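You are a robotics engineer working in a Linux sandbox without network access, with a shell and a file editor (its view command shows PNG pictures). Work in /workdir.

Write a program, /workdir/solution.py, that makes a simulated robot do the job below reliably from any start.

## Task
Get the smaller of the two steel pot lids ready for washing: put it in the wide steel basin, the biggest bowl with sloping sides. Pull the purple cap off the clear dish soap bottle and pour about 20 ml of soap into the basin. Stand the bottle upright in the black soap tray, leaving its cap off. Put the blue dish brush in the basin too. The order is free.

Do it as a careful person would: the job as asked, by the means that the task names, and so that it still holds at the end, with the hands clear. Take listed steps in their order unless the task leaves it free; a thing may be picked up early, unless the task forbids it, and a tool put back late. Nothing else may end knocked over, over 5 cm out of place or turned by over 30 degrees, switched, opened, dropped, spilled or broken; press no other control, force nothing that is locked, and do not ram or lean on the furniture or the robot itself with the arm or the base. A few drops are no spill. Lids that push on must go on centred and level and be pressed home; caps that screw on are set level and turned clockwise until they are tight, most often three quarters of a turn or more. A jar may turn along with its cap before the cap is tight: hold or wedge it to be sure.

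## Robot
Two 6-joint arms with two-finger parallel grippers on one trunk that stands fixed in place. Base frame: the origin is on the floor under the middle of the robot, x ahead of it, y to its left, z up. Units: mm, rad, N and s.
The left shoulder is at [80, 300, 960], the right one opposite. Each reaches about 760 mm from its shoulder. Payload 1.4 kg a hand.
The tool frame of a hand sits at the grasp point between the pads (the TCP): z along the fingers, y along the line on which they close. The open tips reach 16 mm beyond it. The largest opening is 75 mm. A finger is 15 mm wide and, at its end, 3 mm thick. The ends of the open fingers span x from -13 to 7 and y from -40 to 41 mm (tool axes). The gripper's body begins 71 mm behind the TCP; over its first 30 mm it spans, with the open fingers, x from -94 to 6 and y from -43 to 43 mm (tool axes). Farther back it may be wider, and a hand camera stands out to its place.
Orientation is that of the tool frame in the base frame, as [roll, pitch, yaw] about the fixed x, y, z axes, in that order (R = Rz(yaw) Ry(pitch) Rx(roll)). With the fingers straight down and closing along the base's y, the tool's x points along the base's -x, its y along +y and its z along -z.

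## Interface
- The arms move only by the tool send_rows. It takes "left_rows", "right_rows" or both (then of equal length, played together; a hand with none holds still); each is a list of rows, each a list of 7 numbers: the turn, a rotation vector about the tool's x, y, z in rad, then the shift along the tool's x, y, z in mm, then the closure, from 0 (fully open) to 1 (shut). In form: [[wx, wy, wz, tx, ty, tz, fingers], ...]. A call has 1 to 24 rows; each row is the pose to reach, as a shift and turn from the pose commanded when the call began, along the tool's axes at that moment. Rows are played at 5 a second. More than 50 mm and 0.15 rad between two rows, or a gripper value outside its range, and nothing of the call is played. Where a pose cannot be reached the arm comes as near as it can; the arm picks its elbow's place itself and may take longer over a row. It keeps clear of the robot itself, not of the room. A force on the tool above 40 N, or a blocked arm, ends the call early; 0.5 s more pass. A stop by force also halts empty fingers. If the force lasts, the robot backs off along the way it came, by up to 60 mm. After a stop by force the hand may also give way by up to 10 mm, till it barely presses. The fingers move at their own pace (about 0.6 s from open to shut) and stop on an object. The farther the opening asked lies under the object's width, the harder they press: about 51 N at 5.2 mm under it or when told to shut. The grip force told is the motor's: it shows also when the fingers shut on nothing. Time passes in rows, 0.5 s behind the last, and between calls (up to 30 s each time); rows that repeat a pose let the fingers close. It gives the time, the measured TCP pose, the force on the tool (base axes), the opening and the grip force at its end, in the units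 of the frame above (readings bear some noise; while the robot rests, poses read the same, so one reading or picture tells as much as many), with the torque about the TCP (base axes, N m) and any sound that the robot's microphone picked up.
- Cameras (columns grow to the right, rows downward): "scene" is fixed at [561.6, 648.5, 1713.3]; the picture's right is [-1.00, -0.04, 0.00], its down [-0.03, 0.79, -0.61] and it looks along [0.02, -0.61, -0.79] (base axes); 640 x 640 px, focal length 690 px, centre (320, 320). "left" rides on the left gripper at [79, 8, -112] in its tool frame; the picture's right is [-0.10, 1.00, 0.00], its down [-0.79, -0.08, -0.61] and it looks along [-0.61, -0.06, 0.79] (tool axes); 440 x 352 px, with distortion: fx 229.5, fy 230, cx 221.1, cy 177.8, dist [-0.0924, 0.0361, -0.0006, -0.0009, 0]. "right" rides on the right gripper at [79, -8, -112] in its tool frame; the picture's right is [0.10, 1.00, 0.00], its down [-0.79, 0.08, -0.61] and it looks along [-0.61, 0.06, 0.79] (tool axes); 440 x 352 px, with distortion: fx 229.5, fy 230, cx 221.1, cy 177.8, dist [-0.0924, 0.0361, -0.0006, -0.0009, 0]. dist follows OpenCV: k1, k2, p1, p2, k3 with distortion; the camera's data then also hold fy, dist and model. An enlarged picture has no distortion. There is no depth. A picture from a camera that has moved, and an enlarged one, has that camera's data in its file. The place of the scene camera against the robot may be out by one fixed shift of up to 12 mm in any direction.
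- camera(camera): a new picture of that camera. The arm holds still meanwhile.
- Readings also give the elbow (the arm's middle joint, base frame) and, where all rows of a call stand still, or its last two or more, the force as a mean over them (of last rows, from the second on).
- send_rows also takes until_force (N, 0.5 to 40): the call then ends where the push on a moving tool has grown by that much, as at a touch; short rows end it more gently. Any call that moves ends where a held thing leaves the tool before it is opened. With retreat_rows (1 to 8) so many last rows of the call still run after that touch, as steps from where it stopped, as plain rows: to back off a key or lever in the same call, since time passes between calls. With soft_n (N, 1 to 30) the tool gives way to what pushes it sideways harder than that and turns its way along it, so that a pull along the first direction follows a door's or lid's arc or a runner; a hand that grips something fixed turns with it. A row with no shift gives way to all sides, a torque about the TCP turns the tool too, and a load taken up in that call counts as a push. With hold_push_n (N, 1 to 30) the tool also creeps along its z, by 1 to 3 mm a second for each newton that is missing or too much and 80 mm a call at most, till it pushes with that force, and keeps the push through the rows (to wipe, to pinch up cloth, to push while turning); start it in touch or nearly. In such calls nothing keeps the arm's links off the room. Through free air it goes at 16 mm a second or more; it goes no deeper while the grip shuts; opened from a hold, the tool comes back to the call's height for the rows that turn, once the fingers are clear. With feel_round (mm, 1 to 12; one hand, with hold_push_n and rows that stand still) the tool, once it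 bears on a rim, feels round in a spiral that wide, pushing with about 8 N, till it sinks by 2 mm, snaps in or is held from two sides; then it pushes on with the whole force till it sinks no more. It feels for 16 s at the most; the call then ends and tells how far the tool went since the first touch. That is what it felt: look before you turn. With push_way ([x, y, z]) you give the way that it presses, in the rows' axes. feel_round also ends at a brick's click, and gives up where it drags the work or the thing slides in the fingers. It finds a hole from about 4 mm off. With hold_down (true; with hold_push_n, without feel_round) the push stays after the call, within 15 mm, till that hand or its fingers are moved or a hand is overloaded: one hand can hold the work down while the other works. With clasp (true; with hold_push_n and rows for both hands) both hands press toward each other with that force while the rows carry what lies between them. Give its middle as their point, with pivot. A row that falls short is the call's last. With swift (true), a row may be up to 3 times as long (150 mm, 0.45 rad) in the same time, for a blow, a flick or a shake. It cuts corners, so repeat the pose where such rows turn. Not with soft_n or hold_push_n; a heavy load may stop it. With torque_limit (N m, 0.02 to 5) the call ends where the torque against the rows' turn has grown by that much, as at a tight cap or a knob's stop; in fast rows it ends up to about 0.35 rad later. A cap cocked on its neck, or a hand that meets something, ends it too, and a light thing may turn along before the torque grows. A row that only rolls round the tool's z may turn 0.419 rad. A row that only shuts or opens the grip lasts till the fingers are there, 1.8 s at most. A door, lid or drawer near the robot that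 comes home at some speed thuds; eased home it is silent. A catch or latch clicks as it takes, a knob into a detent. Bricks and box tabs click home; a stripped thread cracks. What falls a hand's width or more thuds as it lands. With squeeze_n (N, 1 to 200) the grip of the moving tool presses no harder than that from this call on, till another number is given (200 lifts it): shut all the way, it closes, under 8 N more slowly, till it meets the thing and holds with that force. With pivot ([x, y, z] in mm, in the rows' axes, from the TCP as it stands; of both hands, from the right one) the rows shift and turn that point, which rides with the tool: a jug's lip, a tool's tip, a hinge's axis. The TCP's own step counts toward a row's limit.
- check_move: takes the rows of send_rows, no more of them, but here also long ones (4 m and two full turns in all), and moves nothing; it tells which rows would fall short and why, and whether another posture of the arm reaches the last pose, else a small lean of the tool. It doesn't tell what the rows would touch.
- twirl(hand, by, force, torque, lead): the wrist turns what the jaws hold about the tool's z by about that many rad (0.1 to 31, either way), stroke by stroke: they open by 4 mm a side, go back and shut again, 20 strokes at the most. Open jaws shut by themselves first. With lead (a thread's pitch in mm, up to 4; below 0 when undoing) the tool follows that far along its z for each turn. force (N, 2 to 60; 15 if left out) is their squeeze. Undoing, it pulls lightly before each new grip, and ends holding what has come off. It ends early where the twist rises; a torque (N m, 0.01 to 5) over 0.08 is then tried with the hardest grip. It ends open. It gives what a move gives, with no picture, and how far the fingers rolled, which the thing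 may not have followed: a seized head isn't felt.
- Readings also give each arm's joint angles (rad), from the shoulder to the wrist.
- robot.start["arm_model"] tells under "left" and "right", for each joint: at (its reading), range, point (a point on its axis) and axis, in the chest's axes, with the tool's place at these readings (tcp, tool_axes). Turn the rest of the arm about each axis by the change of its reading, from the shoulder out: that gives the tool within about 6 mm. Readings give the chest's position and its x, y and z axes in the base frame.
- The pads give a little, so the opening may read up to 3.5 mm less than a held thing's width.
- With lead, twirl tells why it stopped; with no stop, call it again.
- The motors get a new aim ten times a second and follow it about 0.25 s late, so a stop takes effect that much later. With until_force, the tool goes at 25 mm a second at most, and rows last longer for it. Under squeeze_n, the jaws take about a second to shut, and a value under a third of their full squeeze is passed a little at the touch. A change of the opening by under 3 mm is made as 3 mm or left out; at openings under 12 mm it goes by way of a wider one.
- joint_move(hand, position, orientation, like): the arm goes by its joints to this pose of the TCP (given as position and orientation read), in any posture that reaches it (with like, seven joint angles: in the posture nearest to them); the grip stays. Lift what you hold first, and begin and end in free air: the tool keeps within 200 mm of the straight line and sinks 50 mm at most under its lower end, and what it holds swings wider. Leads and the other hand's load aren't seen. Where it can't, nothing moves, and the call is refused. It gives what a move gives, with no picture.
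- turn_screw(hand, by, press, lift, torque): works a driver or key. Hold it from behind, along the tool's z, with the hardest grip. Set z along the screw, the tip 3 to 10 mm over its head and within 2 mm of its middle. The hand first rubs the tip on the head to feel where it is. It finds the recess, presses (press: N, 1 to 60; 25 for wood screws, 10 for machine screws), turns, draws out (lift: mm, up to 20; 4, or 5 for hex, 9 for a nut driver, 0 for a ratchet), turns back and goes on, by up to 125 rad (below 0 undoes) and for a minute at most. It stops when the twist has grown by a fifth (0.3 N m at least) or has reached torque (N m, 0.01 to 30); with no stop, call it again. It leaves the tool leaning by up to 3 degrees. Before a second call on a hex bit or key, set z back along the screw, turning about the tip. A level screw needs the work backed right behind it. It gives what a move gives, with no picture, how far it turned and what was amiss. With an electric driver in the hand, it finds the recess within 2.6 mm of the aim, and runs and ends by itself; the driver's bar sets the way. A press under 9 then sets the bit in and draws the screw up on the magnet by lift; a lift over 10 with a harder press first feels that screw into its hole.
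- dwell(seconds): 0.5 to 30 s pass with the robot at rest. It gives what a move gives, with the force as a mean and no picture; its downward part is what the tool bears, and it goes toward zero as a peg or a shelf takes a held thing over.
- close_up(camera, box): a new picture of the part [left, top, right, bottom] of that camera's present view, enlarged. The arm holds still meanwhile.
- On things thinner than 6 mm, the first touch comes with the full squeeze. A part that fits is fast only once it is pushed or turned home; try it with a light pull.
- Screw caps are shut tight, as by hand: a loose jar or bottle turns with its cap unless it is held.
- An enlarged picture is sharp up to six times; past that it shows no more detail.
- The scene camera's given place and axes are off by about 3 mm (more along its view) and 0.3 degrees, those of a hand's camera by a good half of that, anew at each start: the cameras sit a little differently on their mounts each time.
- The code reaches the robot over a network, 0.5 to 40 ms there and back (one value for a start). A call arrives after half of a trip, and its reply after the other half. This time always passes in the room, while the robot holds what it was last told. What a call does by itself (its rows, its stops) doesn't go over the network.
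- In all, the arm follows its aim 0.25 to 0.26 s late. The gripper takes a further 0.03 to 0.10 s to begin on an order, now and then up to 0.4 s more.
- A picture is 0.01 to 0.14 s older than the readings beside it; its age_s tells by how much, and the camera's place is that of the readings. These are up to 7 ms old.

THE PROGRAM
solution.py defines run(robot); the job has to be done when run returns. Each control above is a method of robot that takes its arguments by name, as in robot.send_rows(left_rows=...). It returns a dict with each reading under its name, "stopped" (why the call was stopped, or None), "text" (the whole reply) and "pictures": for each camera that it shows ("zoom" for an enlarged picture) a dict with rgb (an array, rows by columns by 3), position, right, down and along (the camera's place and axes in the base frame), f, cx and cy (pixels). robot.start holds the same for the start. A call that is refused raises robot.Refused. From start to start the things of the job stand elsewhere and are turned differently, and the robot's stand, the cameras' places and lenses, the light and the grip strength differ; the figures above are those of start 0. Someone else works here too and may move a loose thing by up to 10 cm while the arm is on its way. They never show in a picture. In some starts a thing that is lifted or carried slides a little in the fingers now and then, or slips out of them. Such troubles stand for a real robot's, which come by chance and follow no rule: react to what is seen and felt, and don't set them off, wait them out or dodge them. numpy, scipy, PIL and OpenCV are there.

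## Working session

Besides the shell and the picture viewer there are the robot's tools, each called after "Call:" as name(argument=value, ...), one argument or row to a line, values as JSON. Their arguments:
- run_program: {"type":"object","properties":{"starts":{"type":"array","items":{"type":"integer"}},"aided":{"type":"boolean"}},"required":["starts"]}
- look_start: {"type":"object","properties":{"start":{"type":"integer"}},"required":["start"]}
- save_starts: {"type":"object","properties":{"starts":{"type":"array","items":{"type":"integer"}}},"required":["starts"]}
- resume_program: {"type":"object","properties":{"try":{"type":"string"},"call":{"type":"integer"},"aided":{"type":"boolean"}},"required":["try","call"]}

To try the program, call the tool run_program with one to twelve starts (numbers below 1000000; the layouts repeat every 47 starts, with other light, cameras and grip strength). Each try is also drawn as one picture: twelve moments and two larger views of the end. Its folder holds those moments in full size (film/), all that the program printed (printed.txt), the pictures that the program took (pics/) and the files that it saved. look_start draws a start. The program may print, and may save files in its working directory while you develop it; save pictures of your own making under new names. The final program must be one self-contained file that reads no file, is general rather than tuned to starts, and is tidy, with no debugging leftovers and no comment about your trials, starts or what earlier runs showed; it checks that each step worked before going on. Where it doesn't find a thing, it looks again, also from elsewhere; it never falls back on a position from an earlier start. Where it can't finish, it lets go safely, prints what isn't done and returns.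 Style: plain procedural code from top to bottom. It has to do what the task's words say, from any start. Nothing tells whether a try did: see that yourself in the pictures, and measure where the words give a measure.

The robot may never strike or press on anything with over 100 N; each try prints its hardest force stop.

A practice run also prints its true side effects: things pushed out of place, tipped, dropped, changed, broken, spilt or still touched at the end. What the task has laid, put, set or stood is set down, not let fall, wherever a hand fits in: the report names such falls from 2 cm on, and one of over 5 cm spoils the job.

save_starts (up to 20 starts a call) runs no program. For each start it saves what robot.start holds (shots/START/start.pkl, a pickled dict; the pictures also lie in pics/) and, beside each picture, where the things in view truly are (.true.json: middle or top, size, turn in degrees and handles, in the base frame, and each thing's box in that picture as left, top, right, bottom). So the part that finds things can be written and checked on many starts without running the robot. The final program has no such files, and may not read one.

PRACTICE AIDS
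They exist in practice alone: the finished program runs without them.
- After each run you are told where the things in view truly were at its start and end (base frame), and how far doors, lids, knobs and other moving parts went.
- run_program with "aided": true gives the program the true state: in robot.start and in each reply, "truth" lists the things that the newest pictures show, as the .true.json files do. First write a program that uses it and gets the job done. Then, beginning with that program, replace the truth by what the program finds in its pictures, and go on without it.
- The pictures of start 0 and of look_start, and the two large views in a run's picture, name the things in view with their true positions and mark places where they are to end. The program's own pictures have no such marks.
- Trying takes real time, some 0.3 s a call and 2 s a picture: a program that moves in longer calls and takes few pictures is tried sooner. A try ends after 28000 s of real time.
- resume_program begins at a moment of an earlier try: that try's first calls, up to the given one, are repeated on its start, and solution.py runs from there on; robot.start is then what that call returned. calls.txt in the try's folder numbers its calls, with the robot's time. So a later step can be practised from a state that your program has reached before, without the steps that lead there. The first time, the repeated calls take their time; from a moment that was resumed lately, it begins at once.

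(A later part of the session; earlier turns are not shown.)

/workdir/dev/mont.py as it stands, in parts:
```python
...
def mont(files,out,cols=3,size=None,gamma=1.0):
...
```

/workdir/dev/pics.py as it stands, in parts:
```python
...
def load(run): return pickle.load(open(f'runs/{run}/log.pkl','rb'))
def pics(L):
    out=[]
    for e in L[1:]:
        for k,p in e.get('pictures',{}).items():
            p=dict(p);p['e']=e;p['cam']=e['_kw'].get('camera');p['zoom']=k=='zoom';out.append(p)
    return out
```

```bash
cd /workdir; ls src dev runs | head -120
```

```text
dev:
calls.py
debug.py
e1.py
e2.py
e3.py
e4.py
e5.py
ev1.py
lib0.py
mk.sh
mont.py
pics.py
reg.py
rep.py
t1.py
t10.py
t11.py
t2.py
t3.py
t4.py
t5.py
t6.py
t7.py
t8.py
t9.py
tab.py
x1.py
x2.py
x3.py

runs:
002_start1
005_start15
005_start3
006_start0
006_start15
006_start5
007_start0
008_start0
009_start5
010_start0
011_start0
012_start10
012_start11
012_start15
012_start22
012_start30
012_start43
013_start0
013_start35
014_start0
015_start11
015_start22
015_start24
015_start35
016_start0
016_start11
016_start22
016_start24
016_start33
016_start35
017_start24

src:
a_head.py
b_vision.py
c_motion.py
d_find.py
e_bottle.py
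```

```bash
cd /workdir; cat src/a_head.py src/b_vision.py
```

```text
"""Soap into the steel basin, the open bottle into the tray, the small lid and the brush into the basin."""
from types import SimpleNamespace

import cv2
import numpy as np
from scipy.spatial.transform import Rotation

# Sizes in mm. Heights are in the base frame.
COUNTER = 860
RIM_HEIGHT, RIM_RADIUS, FLOOR_HEIGHT = COUNTER + 91, 128, COUNTER + 5
KNOB_HEIGHT, LID_RADIUS = COUNTER + 48, 83
CAP_HEIGHT = COUNTER + 155
HEAD_HEIGHT = COUNTER + 29
TRAY_HEIGHT, PAD_HEIGHT = COUNTER + 34, COUNTER + 16
WORK_AREA = np.array([[470.0, -520.0], [900.0, 640.0]])
UP = np.array([0.0, 0.0, 1.0])
SIDE = {"left": 1, "right": -1}


class Trouble(Exception):
    """A step cannot go on."""


# ---------------------------------------------------------------- geometry

def turn(vector):
    return Rotation.from_rotvec(vector).as_matrix()


def turn_vector(matrix):
    return Rotation.from_matrix(matrix).as_rotvec()


def spin(yaw):
    return turn(np.radians(yaw) * UP)


def heading(vector):
    return np.degrees(np.arctan2(vector[1], vector[0]))


def wrap(angle, period=360):
    return (angle + period / 2) % period - period / 2


def unit(vector):
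    return vector / np.linalg.norm(vector)


def gap(a, b):
    """Distance in plan view."""
    return np.linalg.norm((np.asarray(a) - b)[..., :2], axis=-1)


def pose(point, axes):
    result = np.eye(4)
    result[:3, :3], result[:3, 3] = axes, point
    return result


def aim(yaw, tilt, roll=0):
    """Tool axes with the fingers heading to yaw, tilted up from straight down, and rolled (degrees)."""
    return spin(yaw) @ turn([0, -np.radians(tilt), 0]) @ np.diag([-1.0, 1.0, -1.0]) @ spin(roll)


def to_base(frame, points):
    return np.asarray(points) @ frame[:3, :3].T + frame[:3, 3]


def to_frame(frame, points):
    return (np.asarray(points) - frame[:3, 3]) @ frame[:3, :3]


def raised(frame, by):
    return pose(frame[:3, 3] + by * UP, frame[:3, :3])


def backed(frame, by):
    return pose(frame[:3, 3] - by * frame[:3, 2], frame[:3, :3])


def holding(point, axes, in_tool):
    """The tool pose that brings a point riding with the tool to this place."""
    return pose(point - axes @ in_tool, axes)


def bearing(hand, point):
    return heading(point - np.array([60, 300 * SIDE[hand], 0]))


def slack(hand, frame):
    """How far a tool pose lies inside the arm's reach (mm) and the wrist's ranges (degrees)."""
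    wrist = to_base(frame, [-44, 0, -166.5]) - [60, 300 * SIDE[hand], 960]
    into_plane = spin(-heading(wrist))
    wrist, axes = into_plane @ wrist, into_plane @ frame[:3, :3]
    fingers = axes[:, 2]
    tilt = np.arctan2(fingers[0], -fingers[2])
    out, up = wrist[0] - 20 - 74 * np.sin(tilt), wrist[2] + 74 * np.cos(tilt)
    stretch = np.hypot(out, up)
    forearm = np.arctan2(up, out) - np.arccos(min(1, (stretch ** 2 + 252.3 ** 2 - 264 ** 2) / (2 * stretch * 252.3)))
    unrolled = np.array([-np.cos(tilt), 0, -np.sin(tilt)])
    roll = np.arctan2(np.cross(unrolled, axes[:, 0]) @ fingers, unrolled @ axes[:, 0])
    angles = np.degrees([1.329 + forearm - tilt, np.arcsin(fingers[1]), roll])
    return min(516 - stretch, *(np.array([88, 88, 118]) - np.abs(angles)))


# ---------------------------------------------------------------- shapes: lists of convex parts

def ring(rx, ry, z, power=2.0):
    a = np.linspace(0, 2 * np.pi, 32, endpoint=False)
    x, y = (np.sign(w) * np.abs(w) ** (2 / power) for w in (np.cos(a), np.sin(a)))
    return np.c_[rx * x, ry * y, np.full(32, z)]


def loft(rings):
    return [np.vstack(pair) for pair in zip(rings, rings[1:])]


def lathe(profile):
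    return loft([ring(r, r, z) for r, z in profile])


def turned(shape, axes):
    return [part @ axes.T for part in shape]


KNOB = lathe([(16, -23), (16.5, -20), (10.3, -14), (10.3, -9), (14, -5.5), (19.8, -3), (19.8, 1.5), (17, 4), (8, 5)])
CAP = lathe([(13.5, -12), (13.5, 11), (12.5, 12)])
COLLAR = lathe([(12.8, -17), (12.8, -15)])
# The brush lies along +x from the middle of its head: x, half width, half thickness, z.
BRUSH_SPINE = np.array([[5, 9, 5, 4], [25, 9.5, 6, 4.5], [50, 9.5, 6.5, 3], [75, 10.5, 7, -0.5], [100, 11.5, 7.5, -6],
                        [135, 13, 8, -13], [165, 13.5, 8, -17], [205, 13, 7, -21], [218, 10, 5.5, -22], [225, 3, 2, -22]])
HANDLE = loft([ring(w, t, 0)[:, [2, 0, 1]] + [x, 0, z] for x, w, t, z in BRUSH_SPINE])
HEAD = lathe([(22, -7), (24, -4), (24, 1), (20, 5), (10, 7)])
BRUSH = HEAD + HANDLE
TRAY_RIM = np.array([[-157, -65], [-147, -8], [-135, 32], [-110, 66], [-60, 91], [0, 100], [60, 87], [100, 64], [141, 26],
                     [159, -63], [142, -75], [70, -95], [0, -101], [-70, -96], [-140, -79]], float)
TRAY = [np.c_[TRAY_RIM, np.zeros(len(TRAY_RIM))]]
PAD = loft([ring(37.5, 45, z, 20) for z in (-10, 0)])


# ---------------------------------------------------------------- pictures

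def project(pic, points):
    d = np.asarray(points, float) - pic["position"]
    depth = np.maximum(d @ pic["along"], 1e-3)
    x, y = np.clip(d @ pic["right"] / depth, -3, 3), np.clip(d @ pic["down"] / depth, -3, 3)
    if "dist" in pic:
        k1, k2, p1, p2, k3 = pic["dist"]
        r = x * x + y * y
        s = 1 + r * (k1 + r * (k2 + r * k3))
        x, y = x * s + 2 * p1 * x * y + p2 * (r + 2 * x * x), y * s + p1 * (r + 2 * y * y) + 2 * p2 * x * y
    return np.stack([pic["cx"] + pic["f"] * x, pic["cy"] + pic.get("fy", pic["f"]) * y], -1)


def at_height(pic, point, z):
    """Where the line of sight through a point meets a level plane."""
    ray = point - pic["position"]
    return pic["position"] + ray * (z - pic["position"][2]) / ray[..., 2:]


def blur(image, sigma):
    return cv2.GaussianBlur(image, (0, 0), sigma)


def sample(pic, points, step):
    """The log colours that a picture shows at a grid of points, step mm apart; NaN outside of it."""
    pixels = project(pic, points).astype(np.float32)
    per_step = step * pic["f"] / np.linalg.norm(points.mean((0, 1)) - pic["position"])
    image = blur(pic["rgb"].astype(np.float32), max(0.5, 0.45 * per_step))
    return np.log(8 + cv2.remap(image, pixels[..., 0], pixels[..., 1], cv2.INTER_LINEAR, borderValue=(np.nan,) * 3))


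def level_grid(corners, z, step):
    x, y = np.meshgrid(*(np.arange(lo, hi, step) for lo, hi in np.transpose(corners)))
    return np.dstack([x, y, np.full(x.shape, z)])


def ramp(value, low, high):
    return np.clip((value - low) / (high - low), 0, 1)


def purple(colour):
    r, g, b = np.moveaxis(colour, -1, 0)
    return ramp(np.minimum((r + b) / 2, np.minimum(r, b) + 0.08) - g, 0.02, 0.3)


def blue(colour):
    r, g, b = np.moveaxis(colour, -1, 0)
    return ramp(np.minimum(b - g, 0.6 * (b - r) - np.maximum(r - g, 0)), 0.12, 0.32)


def dark(colour):
    return 1 - ramp(colour.mean(-1), 2.9, 4.7)


def black(colour):
    """Dark and without the warm tone of the counter."""
    return 1 - ramp(colour.mean(-1) + 3 * (colour[..., 0] - colour[..., 2]), 3.5, 4.6)


def light(colour):
    return ramp(colour.mean(-1), 2.6, 4.2)


def match(pic, shape, tint, guess, span, step, depths=(1.0,), band=6):
    """Lays a shape's outline over the tinted patch that fits it best within span of the guess.

    depths are the distances to try, as multiples of the guess's. Returns the shape's place and the fit, -1 to 1.
    """
    eye = pic["position"]
    distance, along = np.linalg.norm(guess - eye), unit(guess - eye)
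    right = unit(np.cross(along, UP + 1e-3))
    down = np.cross(along, right)

    def flat(points):
        return (points - eye) @ np.c_[right, down] * (distance / step / ((points - eye) @ along))[:, None]

    nearest = flat(np.vstack(shape) + eye + min(depths) * (guess - eye))
    low, high = np.floor(nearest.min(0) - 2 * band).astype(int), np.ceil(nearest.max(0) + 2 * band).astype(int)
    play = int(span / step) + 2
    u, v = np.meshgrid(*(np.arange(a - play, b + play) * step for a, b in zip(low, high)))
    image = tint(sample(pic, guess + u[..., None] * right + v[..., None] * down, step))
    seen = np.isfinite(image).astype(np.float32)
    image = np.nan_to_num(image).astype(np.float32)
    image = seen * (blur(image, 1) / (blur(seen, 1) + 1e-6) - blur(image, band) / (blur(seen, band) + 1e-6))
    fits, spots = [], []
    for depth in depths:
        mask = np.zeros(4 * (high - low)[::-1], np.uint8)
        for part in shape:
            corners = 4 * (flat(part + eye + depth * (guess - eye)) - low) + 1.5
            cv2.fillConvexPoly(mask, cv2.convexHull(np.round(16 * corners).astype(np.int32)), 255, cv2.LINE_8, 4)
        mask = cv2.resize(mask.astype(np.float32) / 255, None, fx=0.25, fy=0.25, interpolation=cv2.INTER_AREA)
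        model = blur(mask, 1) - blur(mask, band)
        weight = blur(np.abs(model), band / 2)
        weight /= weight.max()
        common = cv2.matchTemplate(image, model * weight, cv2.TM_CCORR)
        power = cv2.matchTemplate(image ** 2 + 5e-4, weight, cv2.TM_CCORR)
        fit = common / np.sqrt(power * (model ** 2 * weight).sum())
        row, col = np.add(np.unravel_index(fit[1:-1, 1:-1].argmax(), np.subtract(fit.shape, 2)), 1)
        fits.append(fit[row, col])
        spots.append([col + summit(fit[row, col - 1:col + 2]), row + summit(fit[row - 1:row + 2, col])])
    best = int(np.argmax(fits))
    index = best + (summit(fits[best - 1:best + 2]) if 0 < best < len(fits) - 1 else 0)
    depth, col, row = (np.interp(index, range(len(fits)), series) for series in (depths, *np.transpose(spots)))
    return eye + depth * (guess - eye + step * ((col - play) * right + (row - play) * down)), float(fits[best])


def summit(three):
    """Offset of a parabola's top from the middle one of three values."""
    a, b, c = three
    return float(np.clip((c - a) / (2 * max(2 * b - a - c, 1e-9)), -0.5, 0.5))


def peaks(score, grid, count, apart):
    score, found = np.nan_to_num(score, nan=-9), []
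    for _ in range(count):
        index = np.unravel_index(score.argmax(), score.shape)
        found.append((grid[index], float(score[index])))
        score[gap(grid, grid[index]) < apart] = -9
    return found


def roundness(pic, grid, radii):
    """For each point of a level grid, how well the edges at these radii run round it."""
    step = grid[0, 1, 0] - grid[0, 0, 0]
    edge = int(max(radii) / step) + 4
    wide = level_grid([grid[0, 0, :2] - edge * step, grid[-1, -1, :2] + (edge + 0.5) * step], grid[0, 0, 2], step)
    dy, dx = np.nan_to_num(np.gradient(blur(sample(pic, wide, step).mean(-1), 0.7)))
    ways = [blur(w, 1.0) for w in (dx * dx - dy * dy, 2 * dx * dy, dx * dx + dy * dy)]
    u, v = np.meshgrid(*[np.arange(-edge, edge + 1) * step] * 2)
    band = sum(np.exp(-0.5 * ((np.hypot(u, v) - r) / step) ** 2) for r in radii)
    angle = 2 * np.arctan2(v, u)
    return sum(cv2.matchTemplate((way / (ways[2] + 1e-3)).astype(np.float32),
                                 (band * wave / band.sum()).astype(np.float32), cv2.TM_CCORR)
               for way, wave in zip(ways, (np.cos(angle), np.sin(angle))))


def blobs(pic, tint, z, size):
    """A level grid over the work area, and how much a tinted patch of this size stands out at each point."""
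    grid = level_grid(WORK_AREA, z, 3)
    image = tint(sample(pic, grid, 3))
    image = np.nan_to_num(image, nan=np.nanmedian(image) if np.isfinite(image).any() else 0)
    return grid, blur(image, size / 12) - blur(image, size / 4)


def best_match(pic, shape, tint, guesses, yaws, span, step):
    """The best of several guesses and turns of a shape at a known height: place, yaw and fit."""
    tries = []
    for guess in guesses:
        for yaw in yaws:
            place, fit = match(pic, turned(shape, spin(yaw)), tint, guess, span, step)
            tries.append(SimpleNamespace(at=at_height(pic, place, guess[2]), yaw=yaw, fit=fit))
    return max(tries, key=lambda found: found.fit)


def best_turn(pic, shape, tint, guesses, yaws, span, step):
    rough = best_match(pic, shape, tint, guesses, yaws, span, 2 * step)
    return best_match(pic, shape, tint, [rough.at], rough.yaw + (yaws[1] - yaws[0]) * np.linspace(-0.6, 0.6, 7), 15, step)


# ---------------------------------------------------------------- finding things from afar

def spot_basin(pic):
    grid = level_grid(WORK_AREA, RIM_HEIGHT, 2)
    at, fit = peaks(roundness(pic, grid, [RIM_RADIUS - 2, RIM_RADIUS]), grid, 1, 0)[0]
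    return SimpleNamespace(at=at, yaw=0, fit=fit)


def spot_lid(pic):
    grid = level_grid(WORK_AREA, COUNTER + 6, 2)
    tries = []
    for at, rings in peaks(roundness(pic, grid, [68, 75, 82]), grid, 4, 40):
        found = best_match(pic, KNOB, dark, [np.r_[at[:2], KNOB_HEIGHT]], [0], 14, 1.5)
        found.fit = np.sqrt(max(rings, 0) * max(found.fit, 0))
        tries.append(found)
    return max(tries, key=lambda found: found.fit)


def spot_cap(pic, z=CAP_HEIGHT):
    grid, score = blobs(pic, purple, z, 30)
    return best_match(pic, CAP + COLLAR, purple, [at for at, _ in peaks(score, grid, 5, 30)], [0], 20, 1.2)


def spot_brush(pic):
    grid, score = blobs(pic, blue, HEAD_HEIGHT, 40)
    return best_turn(pic, BRUSH, blue, [peaks(score, grid, 1, 0)[0][0]], np.arange(-180, 180, 10), 230, 2)


def spot_tray(pic):
    """The tray, and as its place the middle of the floor that the scouring pad leaves bare."""
    grid, score = blobs(pic, black, PAD_HEIGHT, 200)
    pad = best_turn(pic, PAD, light, [at for at, _ in peaks(score, grid, 4, 120)], np.arange(-90, 90, 15), 120, 1.5)
    tray = best_turn(pic, TRAY, black, [np.r_[pad.at[:2], TRAY_HEIGHT]], np.arange(-180, 180, 10), 80, 1.1)
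    floor, taken = (cv2.convexHull(part[:, :2].astype(np.float32))
                    for part in (tray.at + 0.71 * TRAY[0] @ spin(tray.yaw).T, pad.at + PAD[0] @ spin(pad.yaw).T))
    spots = level_grid([tray.at[:2] - 100, tray.at[:2] + 100], COUNTER + 3, 2).reshape(-1, 3)
    room = [min(cv2.pointPolygonTest(floor, at, True), -cv2.pointPolygonTest(taken, at, True)) for at in spots[:, :2].tolist()]
    return SimpleNamespace(at=spots[np.argmax(room)], yaw=tray.yaw, fit=min(tray.fit, pad.fit))
```

```bash
cd /workdir; cat src/c_motion.py src/d_find.py src/e_bottle.py dev/x2.py dev/debug.py dev/mk.sh
```

```text
# ---------------------------------------------------------------- the arms

def tool(bot, hand):
    return pose(bot.now[hand + "_position"], Rotation.from_euler("xyz", bot.now[hand + "_orientation"]).as_matrix())


def opening(bot, hand):
    return bot.now[hand + "_gripper_width"]


def play(bot, hand, steps, **options):
    """Plays turns and shifts given in the tool's axes."""
    bot.now = bot.robot.send_rows(**{hand + "_rows": [[*map(float, step), bot.closure[hand]] for step in steps]}, **options)
    if bot.now["stopped"]:
        raise Trouble(f"the {hand} arm stopped: {bot.now['stopped']}")


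def move(bot, hand, goal, pace=35):
    """Goes to a pose along a straight line, by at most pace mm a row."""
    for _ in range(6):
        way = np.linalg.inv(tool(bot, hand)) @ goal
        whole = np.r_[turn_vector(way[:3, :3]), way[:3, 3]]
        count = int(max(np.linalg.norm(whole[:3]) * 300, np.linalg.norm(whole[3:])) / pace) + 1
        play(bot, hand, [whole * k / count for k in range(1, min(count, 24) + 1)])
        if count <= 24:
            return


def miss(bot, hand, goal):
    """How far the tool is from a pose, in mm; a degree counts as 2 mm."""
    way = np.linalg.inv(tool(bot, hand)) @ goal
    return max(np.linalg.norm(way[:3, 3]), 2 * np.degrees(np.linalg.norm(turn_vector(way[:3, :3]))))


def reach(bot, hand, goal, within=4, pace=35):
    """Goes to a pose and makes up for what the soft joints fall short."""
    for _ in range(4):
        move(bot, hand, goal, pace)
        if miss(bot, hand, goal) < within:
            return


def shift(bot, hand, by, pace=35):
    move(bot, hand, pose(tool(bot, hand)[:3, 3] + by, tool(bot, hand)[:3, :3]), pace)


def open_to(bot, hand, width):
    bot.closure[hand] = float(1 - width / 75)
    play(bot, hand, np.zeros((4, 6)), squeeze_n=200)


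def shut(bot, hand, force):
    bot.closure[hand] = 1.0
    play(bot, hand, np.zeros((7, 6)), squeeze_n=force)
    return opening(bot, hand)


def picture(bot, camera):
    return bot.robot.camera(camera=camera)["pictures"][camera]


def close_up(bot, camera, point, radius):
    """An enlarged picture of what lies within radius of a point."""
    pic = dict(bot.robot.start["pictures"][camera])
    if camera != "scene":
        moved = tool(bot, camera) @ np.linalg.inv(bot.first[camera])
        pic.update({way: moved[:3, :3] @ pic[way] for way in ("right", "down", "along")}, position=to_base(moved, pic["position"]))
    size = np.array(pic["rgb"].shape[1::-1])
    half = size / 2 * np.clip(2 * radius * pic["f"] / max((point - pic["position"]) @ pic["along"], 1) / size.min(), 1 / 6, 1)
    middle = np.clip(project(pic, point), half, size - half)
    return bot.robot.close_up(camera=camera, box=[round(edge) for edge in (*(middle - half), *(middle + half))])["pictures"]["zoom"]


def park(bot, hand):
    """Draws a hand back from the counter, to where it hides nothing."""
    here = tool(bot, hand)
    if here[2, 3] < 980:
        move(bot, hand, raised(here, 985 - here[2, 3]))
    move(bot, hand, pose([370, 300 * SIDE[hand], 1030], aim(0, 45)))


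# ---------------------------------------------------------------- looking for things

SPOTTERS = {"basin": (spot_basin, 0.42), "cap": (spot_cap, 0.55), "lid": (spot_lid, 0.42), "brush": (spot_brush, 0.52),
            "tray": (spot_tray, 0.4)}


def find(bot, name):
    """Finds a thing with the scene camera."""
    spot, least = SPOTTERS[name]
    found = spot(picture(bot, "scene"))
    dbg("find", name, found.at, found.yaw, found.fit)
    if found.fit < least:
        raise Trouble(f"the {name} is not to be seen")
    return found


def sight(bot, hand, shape, tint, guess, size, span):
    """Finds a thing of this size with a hand's camera, within span of the guess; its outline tells how far it is."""
    pic = close_up(bot, hand, guess, size + span)
    play = np.clip(1.2 * span / np.linalg.norm(guess - pic["position"]), 0.08, 0.2)
    rough, _ = match(pic, shape, tint, guess, span, size / 20, 1 + play * np.linspace(-1, 1, 5), band=4)
    place, fit = match(pic, shape, tint, rough, 4, size / 45, np.linspace(0.92, 1.08, 7), band=5)
    dbg("sight", place, place - guess, fit)
    if fit < 0.45:
        raise Trouble("a thing is not where it was")
    return place


def bottle_turn(bot, cap):
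    """The heading of the bottle's long side, from the outline of the soap in it."""
    foot = cap - (CAP_HEIGHT - COUNTER) * UP
    pic = close_up(bot, "right", foot + 20 * UP, 60)

    def fit(yaw, fill):
        soap = loft([ring(29, 19, 0, 2.7), ring(31.5, 21, 3, 2.7), ring(31.5, 21, fill, 2.7)])
        return match(pic, turned(soap, spin(yaw)), purple, foot, 25, 1, (0.94, 0.98, 1.02, 1.06), band=4)[1], yaw, fill

    _, yaw, fill = max(fit(yaw, fill) for yaw in range(-90, 90, 15) for fill in (14, 21, 30, 42))
    best = max(fit(yaw + more, fill * factor) for more in (-8, -4, 0, 4, 8) for factor in (0.85, 1, 1.15))
    dbg("turn", best, truth("dish soap bottle"))
    return best[1]


def sight_basin(pic, guess):
    """The middle of the basin's rim as a hand's camera sees it from above; its size tells how far it is."""
    tries = []
    for z in RIM_HEIGHT + np.arange(-30, 31, 6):
        grid = level_grid([guess[:2] - 70, guess[:2] + 70], z, 2.5)
        tries += peaks(roundness(pic, grid, [RIM_RADIUS]), grid, 1, 0)
    at, fit = max(tries, key=lambda found: found[1])
    dbg("basin", at, at - guess, fit)
    if fit < 0.4:
        raise Trouble("the basin is not where it was")
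    return at


def puddle(pic, rim):
    """The soap on the basin's floor in ml, from the area that it covers."""
    grid = level_grid([rim[:2] - 90, rim[:2] + 90], rim[2] - (RIM_HEIGHT - FLOOR_HEIGHT), 1)
    wet = (np.nan_to_num(purple(sample(pic, grid, 1))) > 0.4) & (gap(grid, rim) < 86)
    return wet.sum() * 2.4 / 1000


# ---------------------------------------------------------------- the bottle

BOTTLE_TILT = 72
CAP_OVER_HAND, MOUTH_OVER_HAND = np.array([[7, 0, 58], [7, 0, 67]]) @ aim(0, BOTTLE_TILT)
CAP_IN_HAND = np.array([2, 0, 4])


def take_bottle(bot):
    """Grips the bottle under its shoulder with the right hand, and lifts it clear of the basin."""
    basin, seen = find(bot, "basin").at, find(bot, "cap").at
    reach(bot, "right", pose(seen + [-150, -10, 15], aim(5, 45)), 12)
    cap = sight(bot, "right", CAP + COLLAR, purple, seen, 20, 45)
    lengthwise = bottle_turn(bot, cap)
    yaw = wrap(lengthwise - 10, 90) + 10
    across = abs(wrap(lengthwise - yaw, 180)) > 45
    axes = aim(np.clip(yaw, -22, 40), BOTTLE_TILT)
    open_to(bot, "right", 75 if across else 62)
    for back in (85, 40):
        reach(bot, "right", backed(holding(cap, axes, CAP_OVER_HAND), back), 5, 25)
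        cap = sight(bot, "right", CAP + COLLAR, purple, cap, 20, 22)
    reach(bot, "right", holding(cap, axes, CAP_OVER_HAND), 3, 12)
    width = shut(bot, "right", 30)
    dbg("bottle width", width)
    if not 37 < width < 66:
        raise Trouble("the bottle is not in the hand")
    grip = tool(bot, "right")
    bottle = SimpleNamespace(width=shut(bot, "right", 200), height=grip[2, 3], offset=(cap - seen) * [1, 1, 0])
    move(bot, "right", raised(grip, 50), 15)
    move(bot, "right", pose(grip[:3, 3] + 20 * unit((cap - basin) * [1, 1, 0]) + [-50, 0, 125], axes), 25)
    return bottle


def pull_cap(bot):
    """The left hand pulls the cap off the bottle, which the right hand holds in front of the trunk."""
    move(bot, "right", pose([440, -60, 1075], aim(45, BOTTLE_TILT)))
    reach(bot, "right", pose([440, -20, 990], aim(80, BOTTLE_TILT)), 6)
    cap, axes = to_base(tool(bot, "right"), CAP_OVER_HAND), aim(-80, 62)
    open_to(bot, "left", 41)
    for back, span in ((100, 45), (40, 20)):
        reach(bot, "left", backed(holding(cap, axes, CAP_IN_HAND), back), 5)
        cap = sight(bot, "left", CAP + COLLAR, purple, cap, 20, span)
    steady = tool(bot, "right")
    reach(bot, "left", holding(cap, axes, CAP_IN_HAND), 2.5, 12)
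    dbg("pushed", miss(bot, "right", steady))
    width = shut(bot, "left", 200)
    dbg("cap width", width)
    picture(bot, "left")
    if not 22 < width < 30:
        raise Trouble("the cap is not in the hand")
    apart = tool(bot, "left")[2, 3] - tool(bot, "right")[2, 3]
    for _ in range(6):
        rows = {hand + "_rows": [[0, 0, 0, *map(float, SIDE[hand] * k * 5 * UP @ tool(bot, hand)[:3, :3]), 1] for k in (1, 2, 3)]
                for hand in SIDE}
        bot.now = bot.robot.send_rows(**rows)
        dbg("pull", tool(bot, "left")[2, 3] - tool(bot, "right")[2, 3] - apart, opening(bot, "left"), opening(bot, "right"), bot.now["left_wrist_force"])
        if tool(bot, "left")[2, 3] - tool(bot, "right")[2, 3] > apart + 45:
            break
    move(bot, "left", backed(raised(tool(bot, "left"), 10), 90))


def lower(bot, hand, floor):
    """Lets a hand down until what it holds has come to rest, near the tool height floor."""
    goal = tool(bot, hand)
    goal[2, 3] = floor + 15
    reach(bot, hand, goal, 4, 15)
    sunk = []
    while tool(bot, hand)[2, 3] > floor - 25 and (len(sunk) < 3 or sum(sunk[-2:]) > 4):
        before = tool(bot, hand)[2, 3]
        shift(bot, hand, -7 * UP, 3)
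        sunk.append(before - tool(bot, hand)[2, 3])
    dbg("lower", tool(bot, hand)[2, 3] - floor, np.array(sunk))
    return tool(bot, hand)[2, 3] - floor


def put_cap_down(bot):
    """Stands the cap on the counter beside the basin, as near to the robot as the brush's head lies."""
    basin, brush = find(bot, "basin").at, find(bot, "brush").at
    spot = np.array([brush[0] + 15, basin[1] + 140, COUNTER + 12])
    goal = holding(spot, aim(0, 62), CAP_IN_HAND)
    move(bot, "left", pose([450, spot[1], 1030], aim(0, 62)))
    reach(bot, "left", raised(goal, 60), 6)
    lower(bot, "left", goal[2, 3] + 8)
    open_to(bot, "left", 50)
    move(bot, "left", raised(backed(tool(bot, "left"), 60), 30), 20)


def pour(bot):
    """Tips the bottle over the basin, a little at a time, while the left hand's camera measures the puddle."""
    basin = find(bot, "basin").at
    ahead = bearing("left", basin)
    place = basin + spin(ahead) @ [-130, 10, 185]
    open_to(bot, "left", 0)
    move(bot, "left", pose(place + [-60, 40, 0], aim(ahead, 60)))
    reach(bot, "left", pose(place, aim(ahead, 55, 108)), 12)
    rim = sight_basin(picture(bot, "left"), basin)
    yaw = bearing("right", basin) - 12
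    mouth = np.r_[basin[:2], RIM_HEIGHT + 75] + spin(yaw) @ [0, -25, 0]
    while slack("right", holding(mouth, aim(yaw, 90, -105), MOUTH_OVER_HAND)) < 8:
        mouth -= spin(yaw + 12) @ [3, 0, 0]
    dbg("mouth", mouth - basin)
    here = tool(bot, "right")
    move(bot, "right", raised(here, 1085 - here[2, 3]))
    upright = pose(np.r_[mouth[:2], 1090] + spin(yaw) @ [-110, -70, 0], aim(yaw, BOTTLE_TILT))
    half = holding(mouth + spin(yaw) @ [-25, -15, 60], aim(yaw, 90, -60), MOUTH_OVER_HAND)
    move(bot, "right", backed(upright, -25))
    reach(bot, "right", upright)
    bot.robot.dwell(seconds=10)
    bot.robot.close_up(camera="right", box=[140, 0, 300, 128])
    for tipped in (99, 102, 105, 108):
        move(bot, "right", half, 25)
        reach(bot, "right", holding(mouth + 22 * UP, aim(yaw, 90, -80), MOUTH_OVER_HAND), 5, 15)
        play(bot, "right", [[0, 0, -np.radians(tipped - 80) * min(k / 4, 1), 0, 0, 0] for k in range(1, 9)], pivot=[-44, 0, 0])
        v = []
        for wait in (1, 2, 4, 0):
            v.append(puddle(close_up(bot, "left", rim - 86 * UP, 115), rim))
            if wait: bot.robot.dwell(seconds=wait)
        picture(bot, "right")
        dbg("pour", tipped, float(np.degrees(np.arccos(tool(bot, "right")[2, :3] @ unit(MOUTH_OVER_HAND)))), np.array(v), (truth("dish soap bottle") or {}).get("tilt"))
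        move(bot, "right", half)
        reach(bot, "right", upright)
        bot.robot.close_up(camera="right", box=[140, 0, 300, 128])
        bot.robot.dwell(seconds=15)
        bot.robot.close_up(camera="right", box=[140, 0, 300, 128])
        dbg("poured", puddle(close_up(bot, "left", rim - 86 * UP, 115), rim))
    move(bot, "left", pose(place + [-60, 40, 0], aim(ahead, 60)))
    park(bot, "left")


def stand_bottle(bot, bottle):
    """Stands the bottle on the tray's bare floor, beside the pad."""
    move(bot, "right", pose([350, -150, 1050], aim(20, BOTTLE_TILT)))
    tray = find(bot, "tray")
    spot = tray.at + bottle.offset
    goal = holding(spot, aim(tray.yaw + 35, BOTTLE_TILT), CAP_OVER_HAND)
    goal[2, 3] = bottle.height + 3
    move(bot, "right", raised(goal, 90))
    reach(bot, "right", raised(goal, 50), 4, 20)
    lower(bot, "right", goal[2, 3])
    open_to(bot, "right", 75)
    move(bot, "right", backed(tool(bot, "right"), 60), 15)
    picture(bot, "right")
    park(bot, "right")


def run(robot):
    bot = SimpleNamespace(robot=robot, now=robot.start, closure={"left": 0.0, "right": 0.0})
    bot.first = {hand: tool(bot, hand) for hand in SIDE}
    for hand in SIDE: park(bot, hand)
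    bottle = take_bottle(bot)
    pull_cap(bot)
    put_cap_down(bot)
    pour(bot)
    stand_bottle(bot, bottle)


# ---- development only: records every call
import pickle, traceback, time as _time
np.set_printoptions(precision=1, suppress=True, linewidth=200)
LOG = []
class Spy:
    def __init__(s, robot):
        s.r = robot; s.start = robot.start; s.Refused = robot.Refused; s.n = 0; s.now = robot.start
        if len(s.start.get('pictures', {})) < 3:
            s.start = dict(s.start); s.start.update({k: v for k, v in robot.dwell(seconds=0.5).items() if k != 'pictures'})
            s.start['pictures'] = {c: robot.camera(camera=c)['pictures'][c] for c in ('scene', 'left', 'right')}
            s.now = s.start
        LOG.append(dict(s.start, _call='start', _n=0))
    def __getattr__(s, name):
        def call(**kw):
            o = getattr(s.r, name)(**kw); s.n += 1
            if 'left_position' in o: s.now = o
            e = {k: v for k, v in s.now.items() if k not in ('pictures', 'text', 'truth')}
            e.update(o); e.update(_call=name, _kw=kw, _n=s.n, _from=[f.name for f in traceback.extract_stack()[:-1]][-5:])
            LOG.append(e)
            if o.get('stopped'): print('  [%d] STOP %s' % (s.n, o['stopped']))
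            return o
        return call
_out = open("dbg.txt", "w")
def dbg(*a): print("[%d]" % (len(LOG) - 1), *[round(float(x), 2) if isinstance(x, float) else (x["centre"], x.get("yaw")) if isinstance(x, dict) else np.round(x, 2) if isinstance(x, tuple) else x for x in a], file=_out, flush=True)
def truth(name):
    for e in LOG[::-1]:
        for t in e.get('truth', []):
            if t['name'] == name: return t
_run = run
def run(robot):
    try: _run(Spy(robot))
    except Exception: print(traceback.format_exc()[-900:])
    finally: pickle.dump(LOG, open('log.pkl', 'wb'))
#!/bin/sh
# usage: dev/mk.sh [extra files]  -> solution.py (development build with the recorder)
cd /workdir; cat src/a_head.py src/b_vision.py src/c_motion.py "$@" dev/debug.py > solution.py; python3 -m py_compile solution.py
```

```bash
cd /workdir; cat dev/pics.py dev/rep.py dev/calls.py dev/mont.py; ls runs/016_start0 runs/016_start0/pics | head -80; cat shots/0/pics/000_scene.true.json | head -c 3500
```

```text
import pickle,sys,glob
sys.path.insert(0,'dev')
from mont import mont
def load(run): return pickle.load(open(f'runs/{run}/log.pkl','rb'))
def pics(L):
    out=[]
    for e in L[1:]:
        for k,p in e.get('pictures',{}).items():
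            p=dict(p);p['e']=e;p['cam']=e['_kw'].get('camera');p['zoom']=k=='zoom';out.append(p)
    return out
import sys,glob,re
for f in sorted(glob.glob(f'runs/{sys.argv[1]}*/dbg.txt')):
    print(f);print(''.join(l for l in open(f) if len(sys.argv)<3 or re.search(sys.argv[2],l)))
import sys;sys.path.insert(0,'dev')
from pics import *
import numpy as np
exec(open('src/a_head.py').read())
np.set_printoptions(precision=0,suppress=True,linewidth=200)
L=load(sys.argv[1]);h=sys.argv[4]
for e in L[int(sys.argv[2]):int(sys.argv[3])]:
    R=Rotation.from_euler('xyz',e[h+'_orientation']).as_matrix();z=R[:,2]
    kw=e.get('_kw',{})
    print(e['_n'],'%.1f'%e['time_s'],e['_call'][:6],'/'.join(e.get('_from',[])[-4:-1]),[k[0]+str(len(v)) for k,v in kw.items() if k.endswith('_rows')],np.array(e[h+'_position']),'yaw %.0f tilt %.0f'%(heading(z),np.degrees(np.arccos(-z[2]))),'w',e[h+'_gripper_width'],'g',e[h+'_gripper_force'],'F',np.array(e[h+'_wrist_force']),(e.get('stopped') or '')[:60])
import sys
from PIL import Image, ImageDraw
import numpy as np
def mont(files,out,cols=3,size=None,gamma=1.0):
    ims=[Image.open(f).convert('RGB') if isinstance(f,str) else Image.fromarray(f) for f in files]
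    if size: ims=[i.resize((size,int(size*i.height/i.width)),Image.LANCZOS) for i in ims]
    w=max(i.width for i in ims);h=max(i.height for i in ims)
    rows=(len(ims)+cols-1)//cols
    m=Image.new('RGB',(w*cols,h*rows))
    for k,i in enumerate(ims):
        if gamma!=1: i=Image.fromarray((255*(np.array(i)/255.)**gamma).astype('uint8'))
        if isinstance(files[k],str): ImageDraw.Draw(i).text((3,3),'/'.join(files[k].split('/')[-3:]),fill=(255,255,0))
        m.paste(i,((k%cols)*w,(k//cols)*h))
    m.save(out)
if __name__=='__main__':
    mont(sys.argv[5:],sys.argv[1],int(sys.argv[2]),int(sys.argv[3]) or None,float(sys.argv[4]))
runs/016_start0:
calls.txt
dbg.txt
film
film.png
log.pkl
pics
printed.txt
solution.py

runs/016_start0/pics:
000_left.json
000_left.png
000_right.json
000_right.png
000_scene.json
000_scene.png
006_scene.json
006_scene.png
007_scene.json
007_scene.png
009_zoom.json
009_zoom.png
010_zoom.json
010_zoom.png
015_zoom.json
015_zoom.png
017_zoom.json
017_zoom.png
033_zoom.json
033_zoom.png
036_zoom.json
036_zoom.png
043_left.json
043_left.png
049_scene.json
049_scene.png
050_scene.json
050_scene.png
067_scene.json
067_scene.png
072_left.json
072_left.png
081_zoom.json
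081_zoom.png
086_zoom.json
086_zoom.png
088_zoom.json
088_zoom.png
091_zoom.json
091_zoom.png
093_zoom.json
093_zoom.png
094_right.json
094_right.png
099_zoom.json
099_zoom.png
102_zoom.json
102_zoom.png
103_zoom.json
103_zoom.png
108_zoom.json
108_zoom.png
110_zoom.json
110_zoom.png
112_zoom.json
112_zoom.png
115_zoom.json
115_zoom.png
116_right.json
116_right.png
122_zoom.json
122_zoom.png
125_zoom.json
125_zoom.png
126_zoom.json
126_zoom.png
130_zoom.json
130_zoom.png
133_zoom.json
{"time_s": 0.0, "things": [{"name": "small steel lid", "centre": [653.0, 311.0, 887.0], "size": [166.0, 166.0, 53.0], "yaw": -163.0, "tilt": 0, "foot_top_z": [860.0, 913.0], "handles": [[653.0, 311.0, 906.0]], "box": [195, 450, 325, 575]}, {"name": "steel basin", "centre": [690.0, 60.0, 905.0], "size": [260.0, 253.0, 91.0], "yaw": -180.0, "tilt": 0, "foot_top_z": [860.0, 951.0], "box": [151, 246, 339, 400]}, {"name": "dish soap bottle", "centre": [650.0, -120.0, 942.0], "size": [63.0, 42.0, 164.0], "yaw": 180.0, "tilt": 0, "foot_top_z": [860.0, 1024.0], "box": [262, 199, 304, 259]}, {"name": "black soap tray", "top": [670.0, -320.0, 863.0], "size": [200.0, 120.0], "yaw": 180.0}, {"name": "dish brush", "centre": [670.0, -180.0, 880.0], "size": [250.0, 50.0, 39.0], "yaw": -180.0, "tilt": 0, "foot_top_z": [860.0, 899.0], "handles": [[735.0, -179.0, 873.0]], "box": [201, 215, 349, 246]}, {"name": "soap tray", "centre": [675.0, -319.0, 877.0], "size": [318.0, 203.0, 34.0], "yaw": 180.0, "tilt": 0, "foot_top_z": [860.0, 894.0], "box": [196, 132, 365, 211]}, {"name": "scouring pad", "centre": [696.0, -329.0, 870.0], "corners": [[731.0, -376.0, 870.0], [736.0, -286.0, 870.0], [661.0, -282.0, 870.0], [656.0, -372.0, 870.0]], "top_z": 876.0, "box": [243, 154, 291, 193]}, {"name": "bottle cap", "centre":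 [650.0, -120.0, 1015.0], "size": [27.0, 27.0, 24.0], "yaw": 180.0, "tilt": 0, "foot_top_z": [1003.0, 1027.0], "box": [271, 180, 290, 204]}]}
```

View /workdir/start0/pics/000_scene.png

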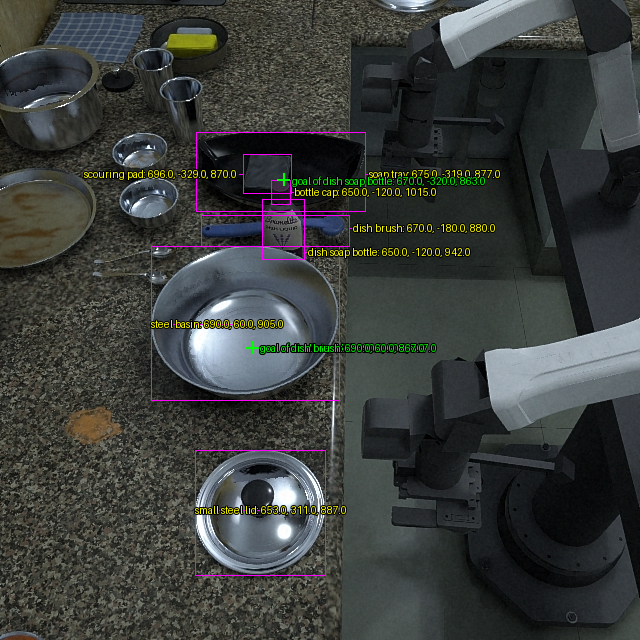

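```bash
cd /workdir; cat > dev/t12.py <<'E'
import sys;sys.path.insert(0,'dev')
from pics import *
ims=[]
for r in ['016_start0','016_start11','016_start22','016_start35']:
    L=load(r)
    P=[p for p in pics(L) if p['zoom'] and p['cam']=='right' and 'pour' in p['e']['_from']]
    print(r,len(P),P[0]['rgb'].shape,[round(p['e']['time_s']) for p in P])
    ims+=[P[i]['rgb'] for i in (0,2,4,6,8)]
mont(ims,'view/a.png',5,300,0.7)
E
python3 dev/t12.py
```

```text
016_start0 9 (351, 440, 3) [90, 112, 127, 150, 166, 187, 203, 226, 242]
016_start11 9 (351, 440, 3) [88, 110, 126, 146, 162, 184, 199, 220, 236]
016_start22 9 (351, 440, 3) [83, 103, 119, 141, 156, 179, 195, 216, 231]
016_start35 9 (351, 440, 3) [84, 107, 123, 148, 164, 185, 201, 222, 237]
```

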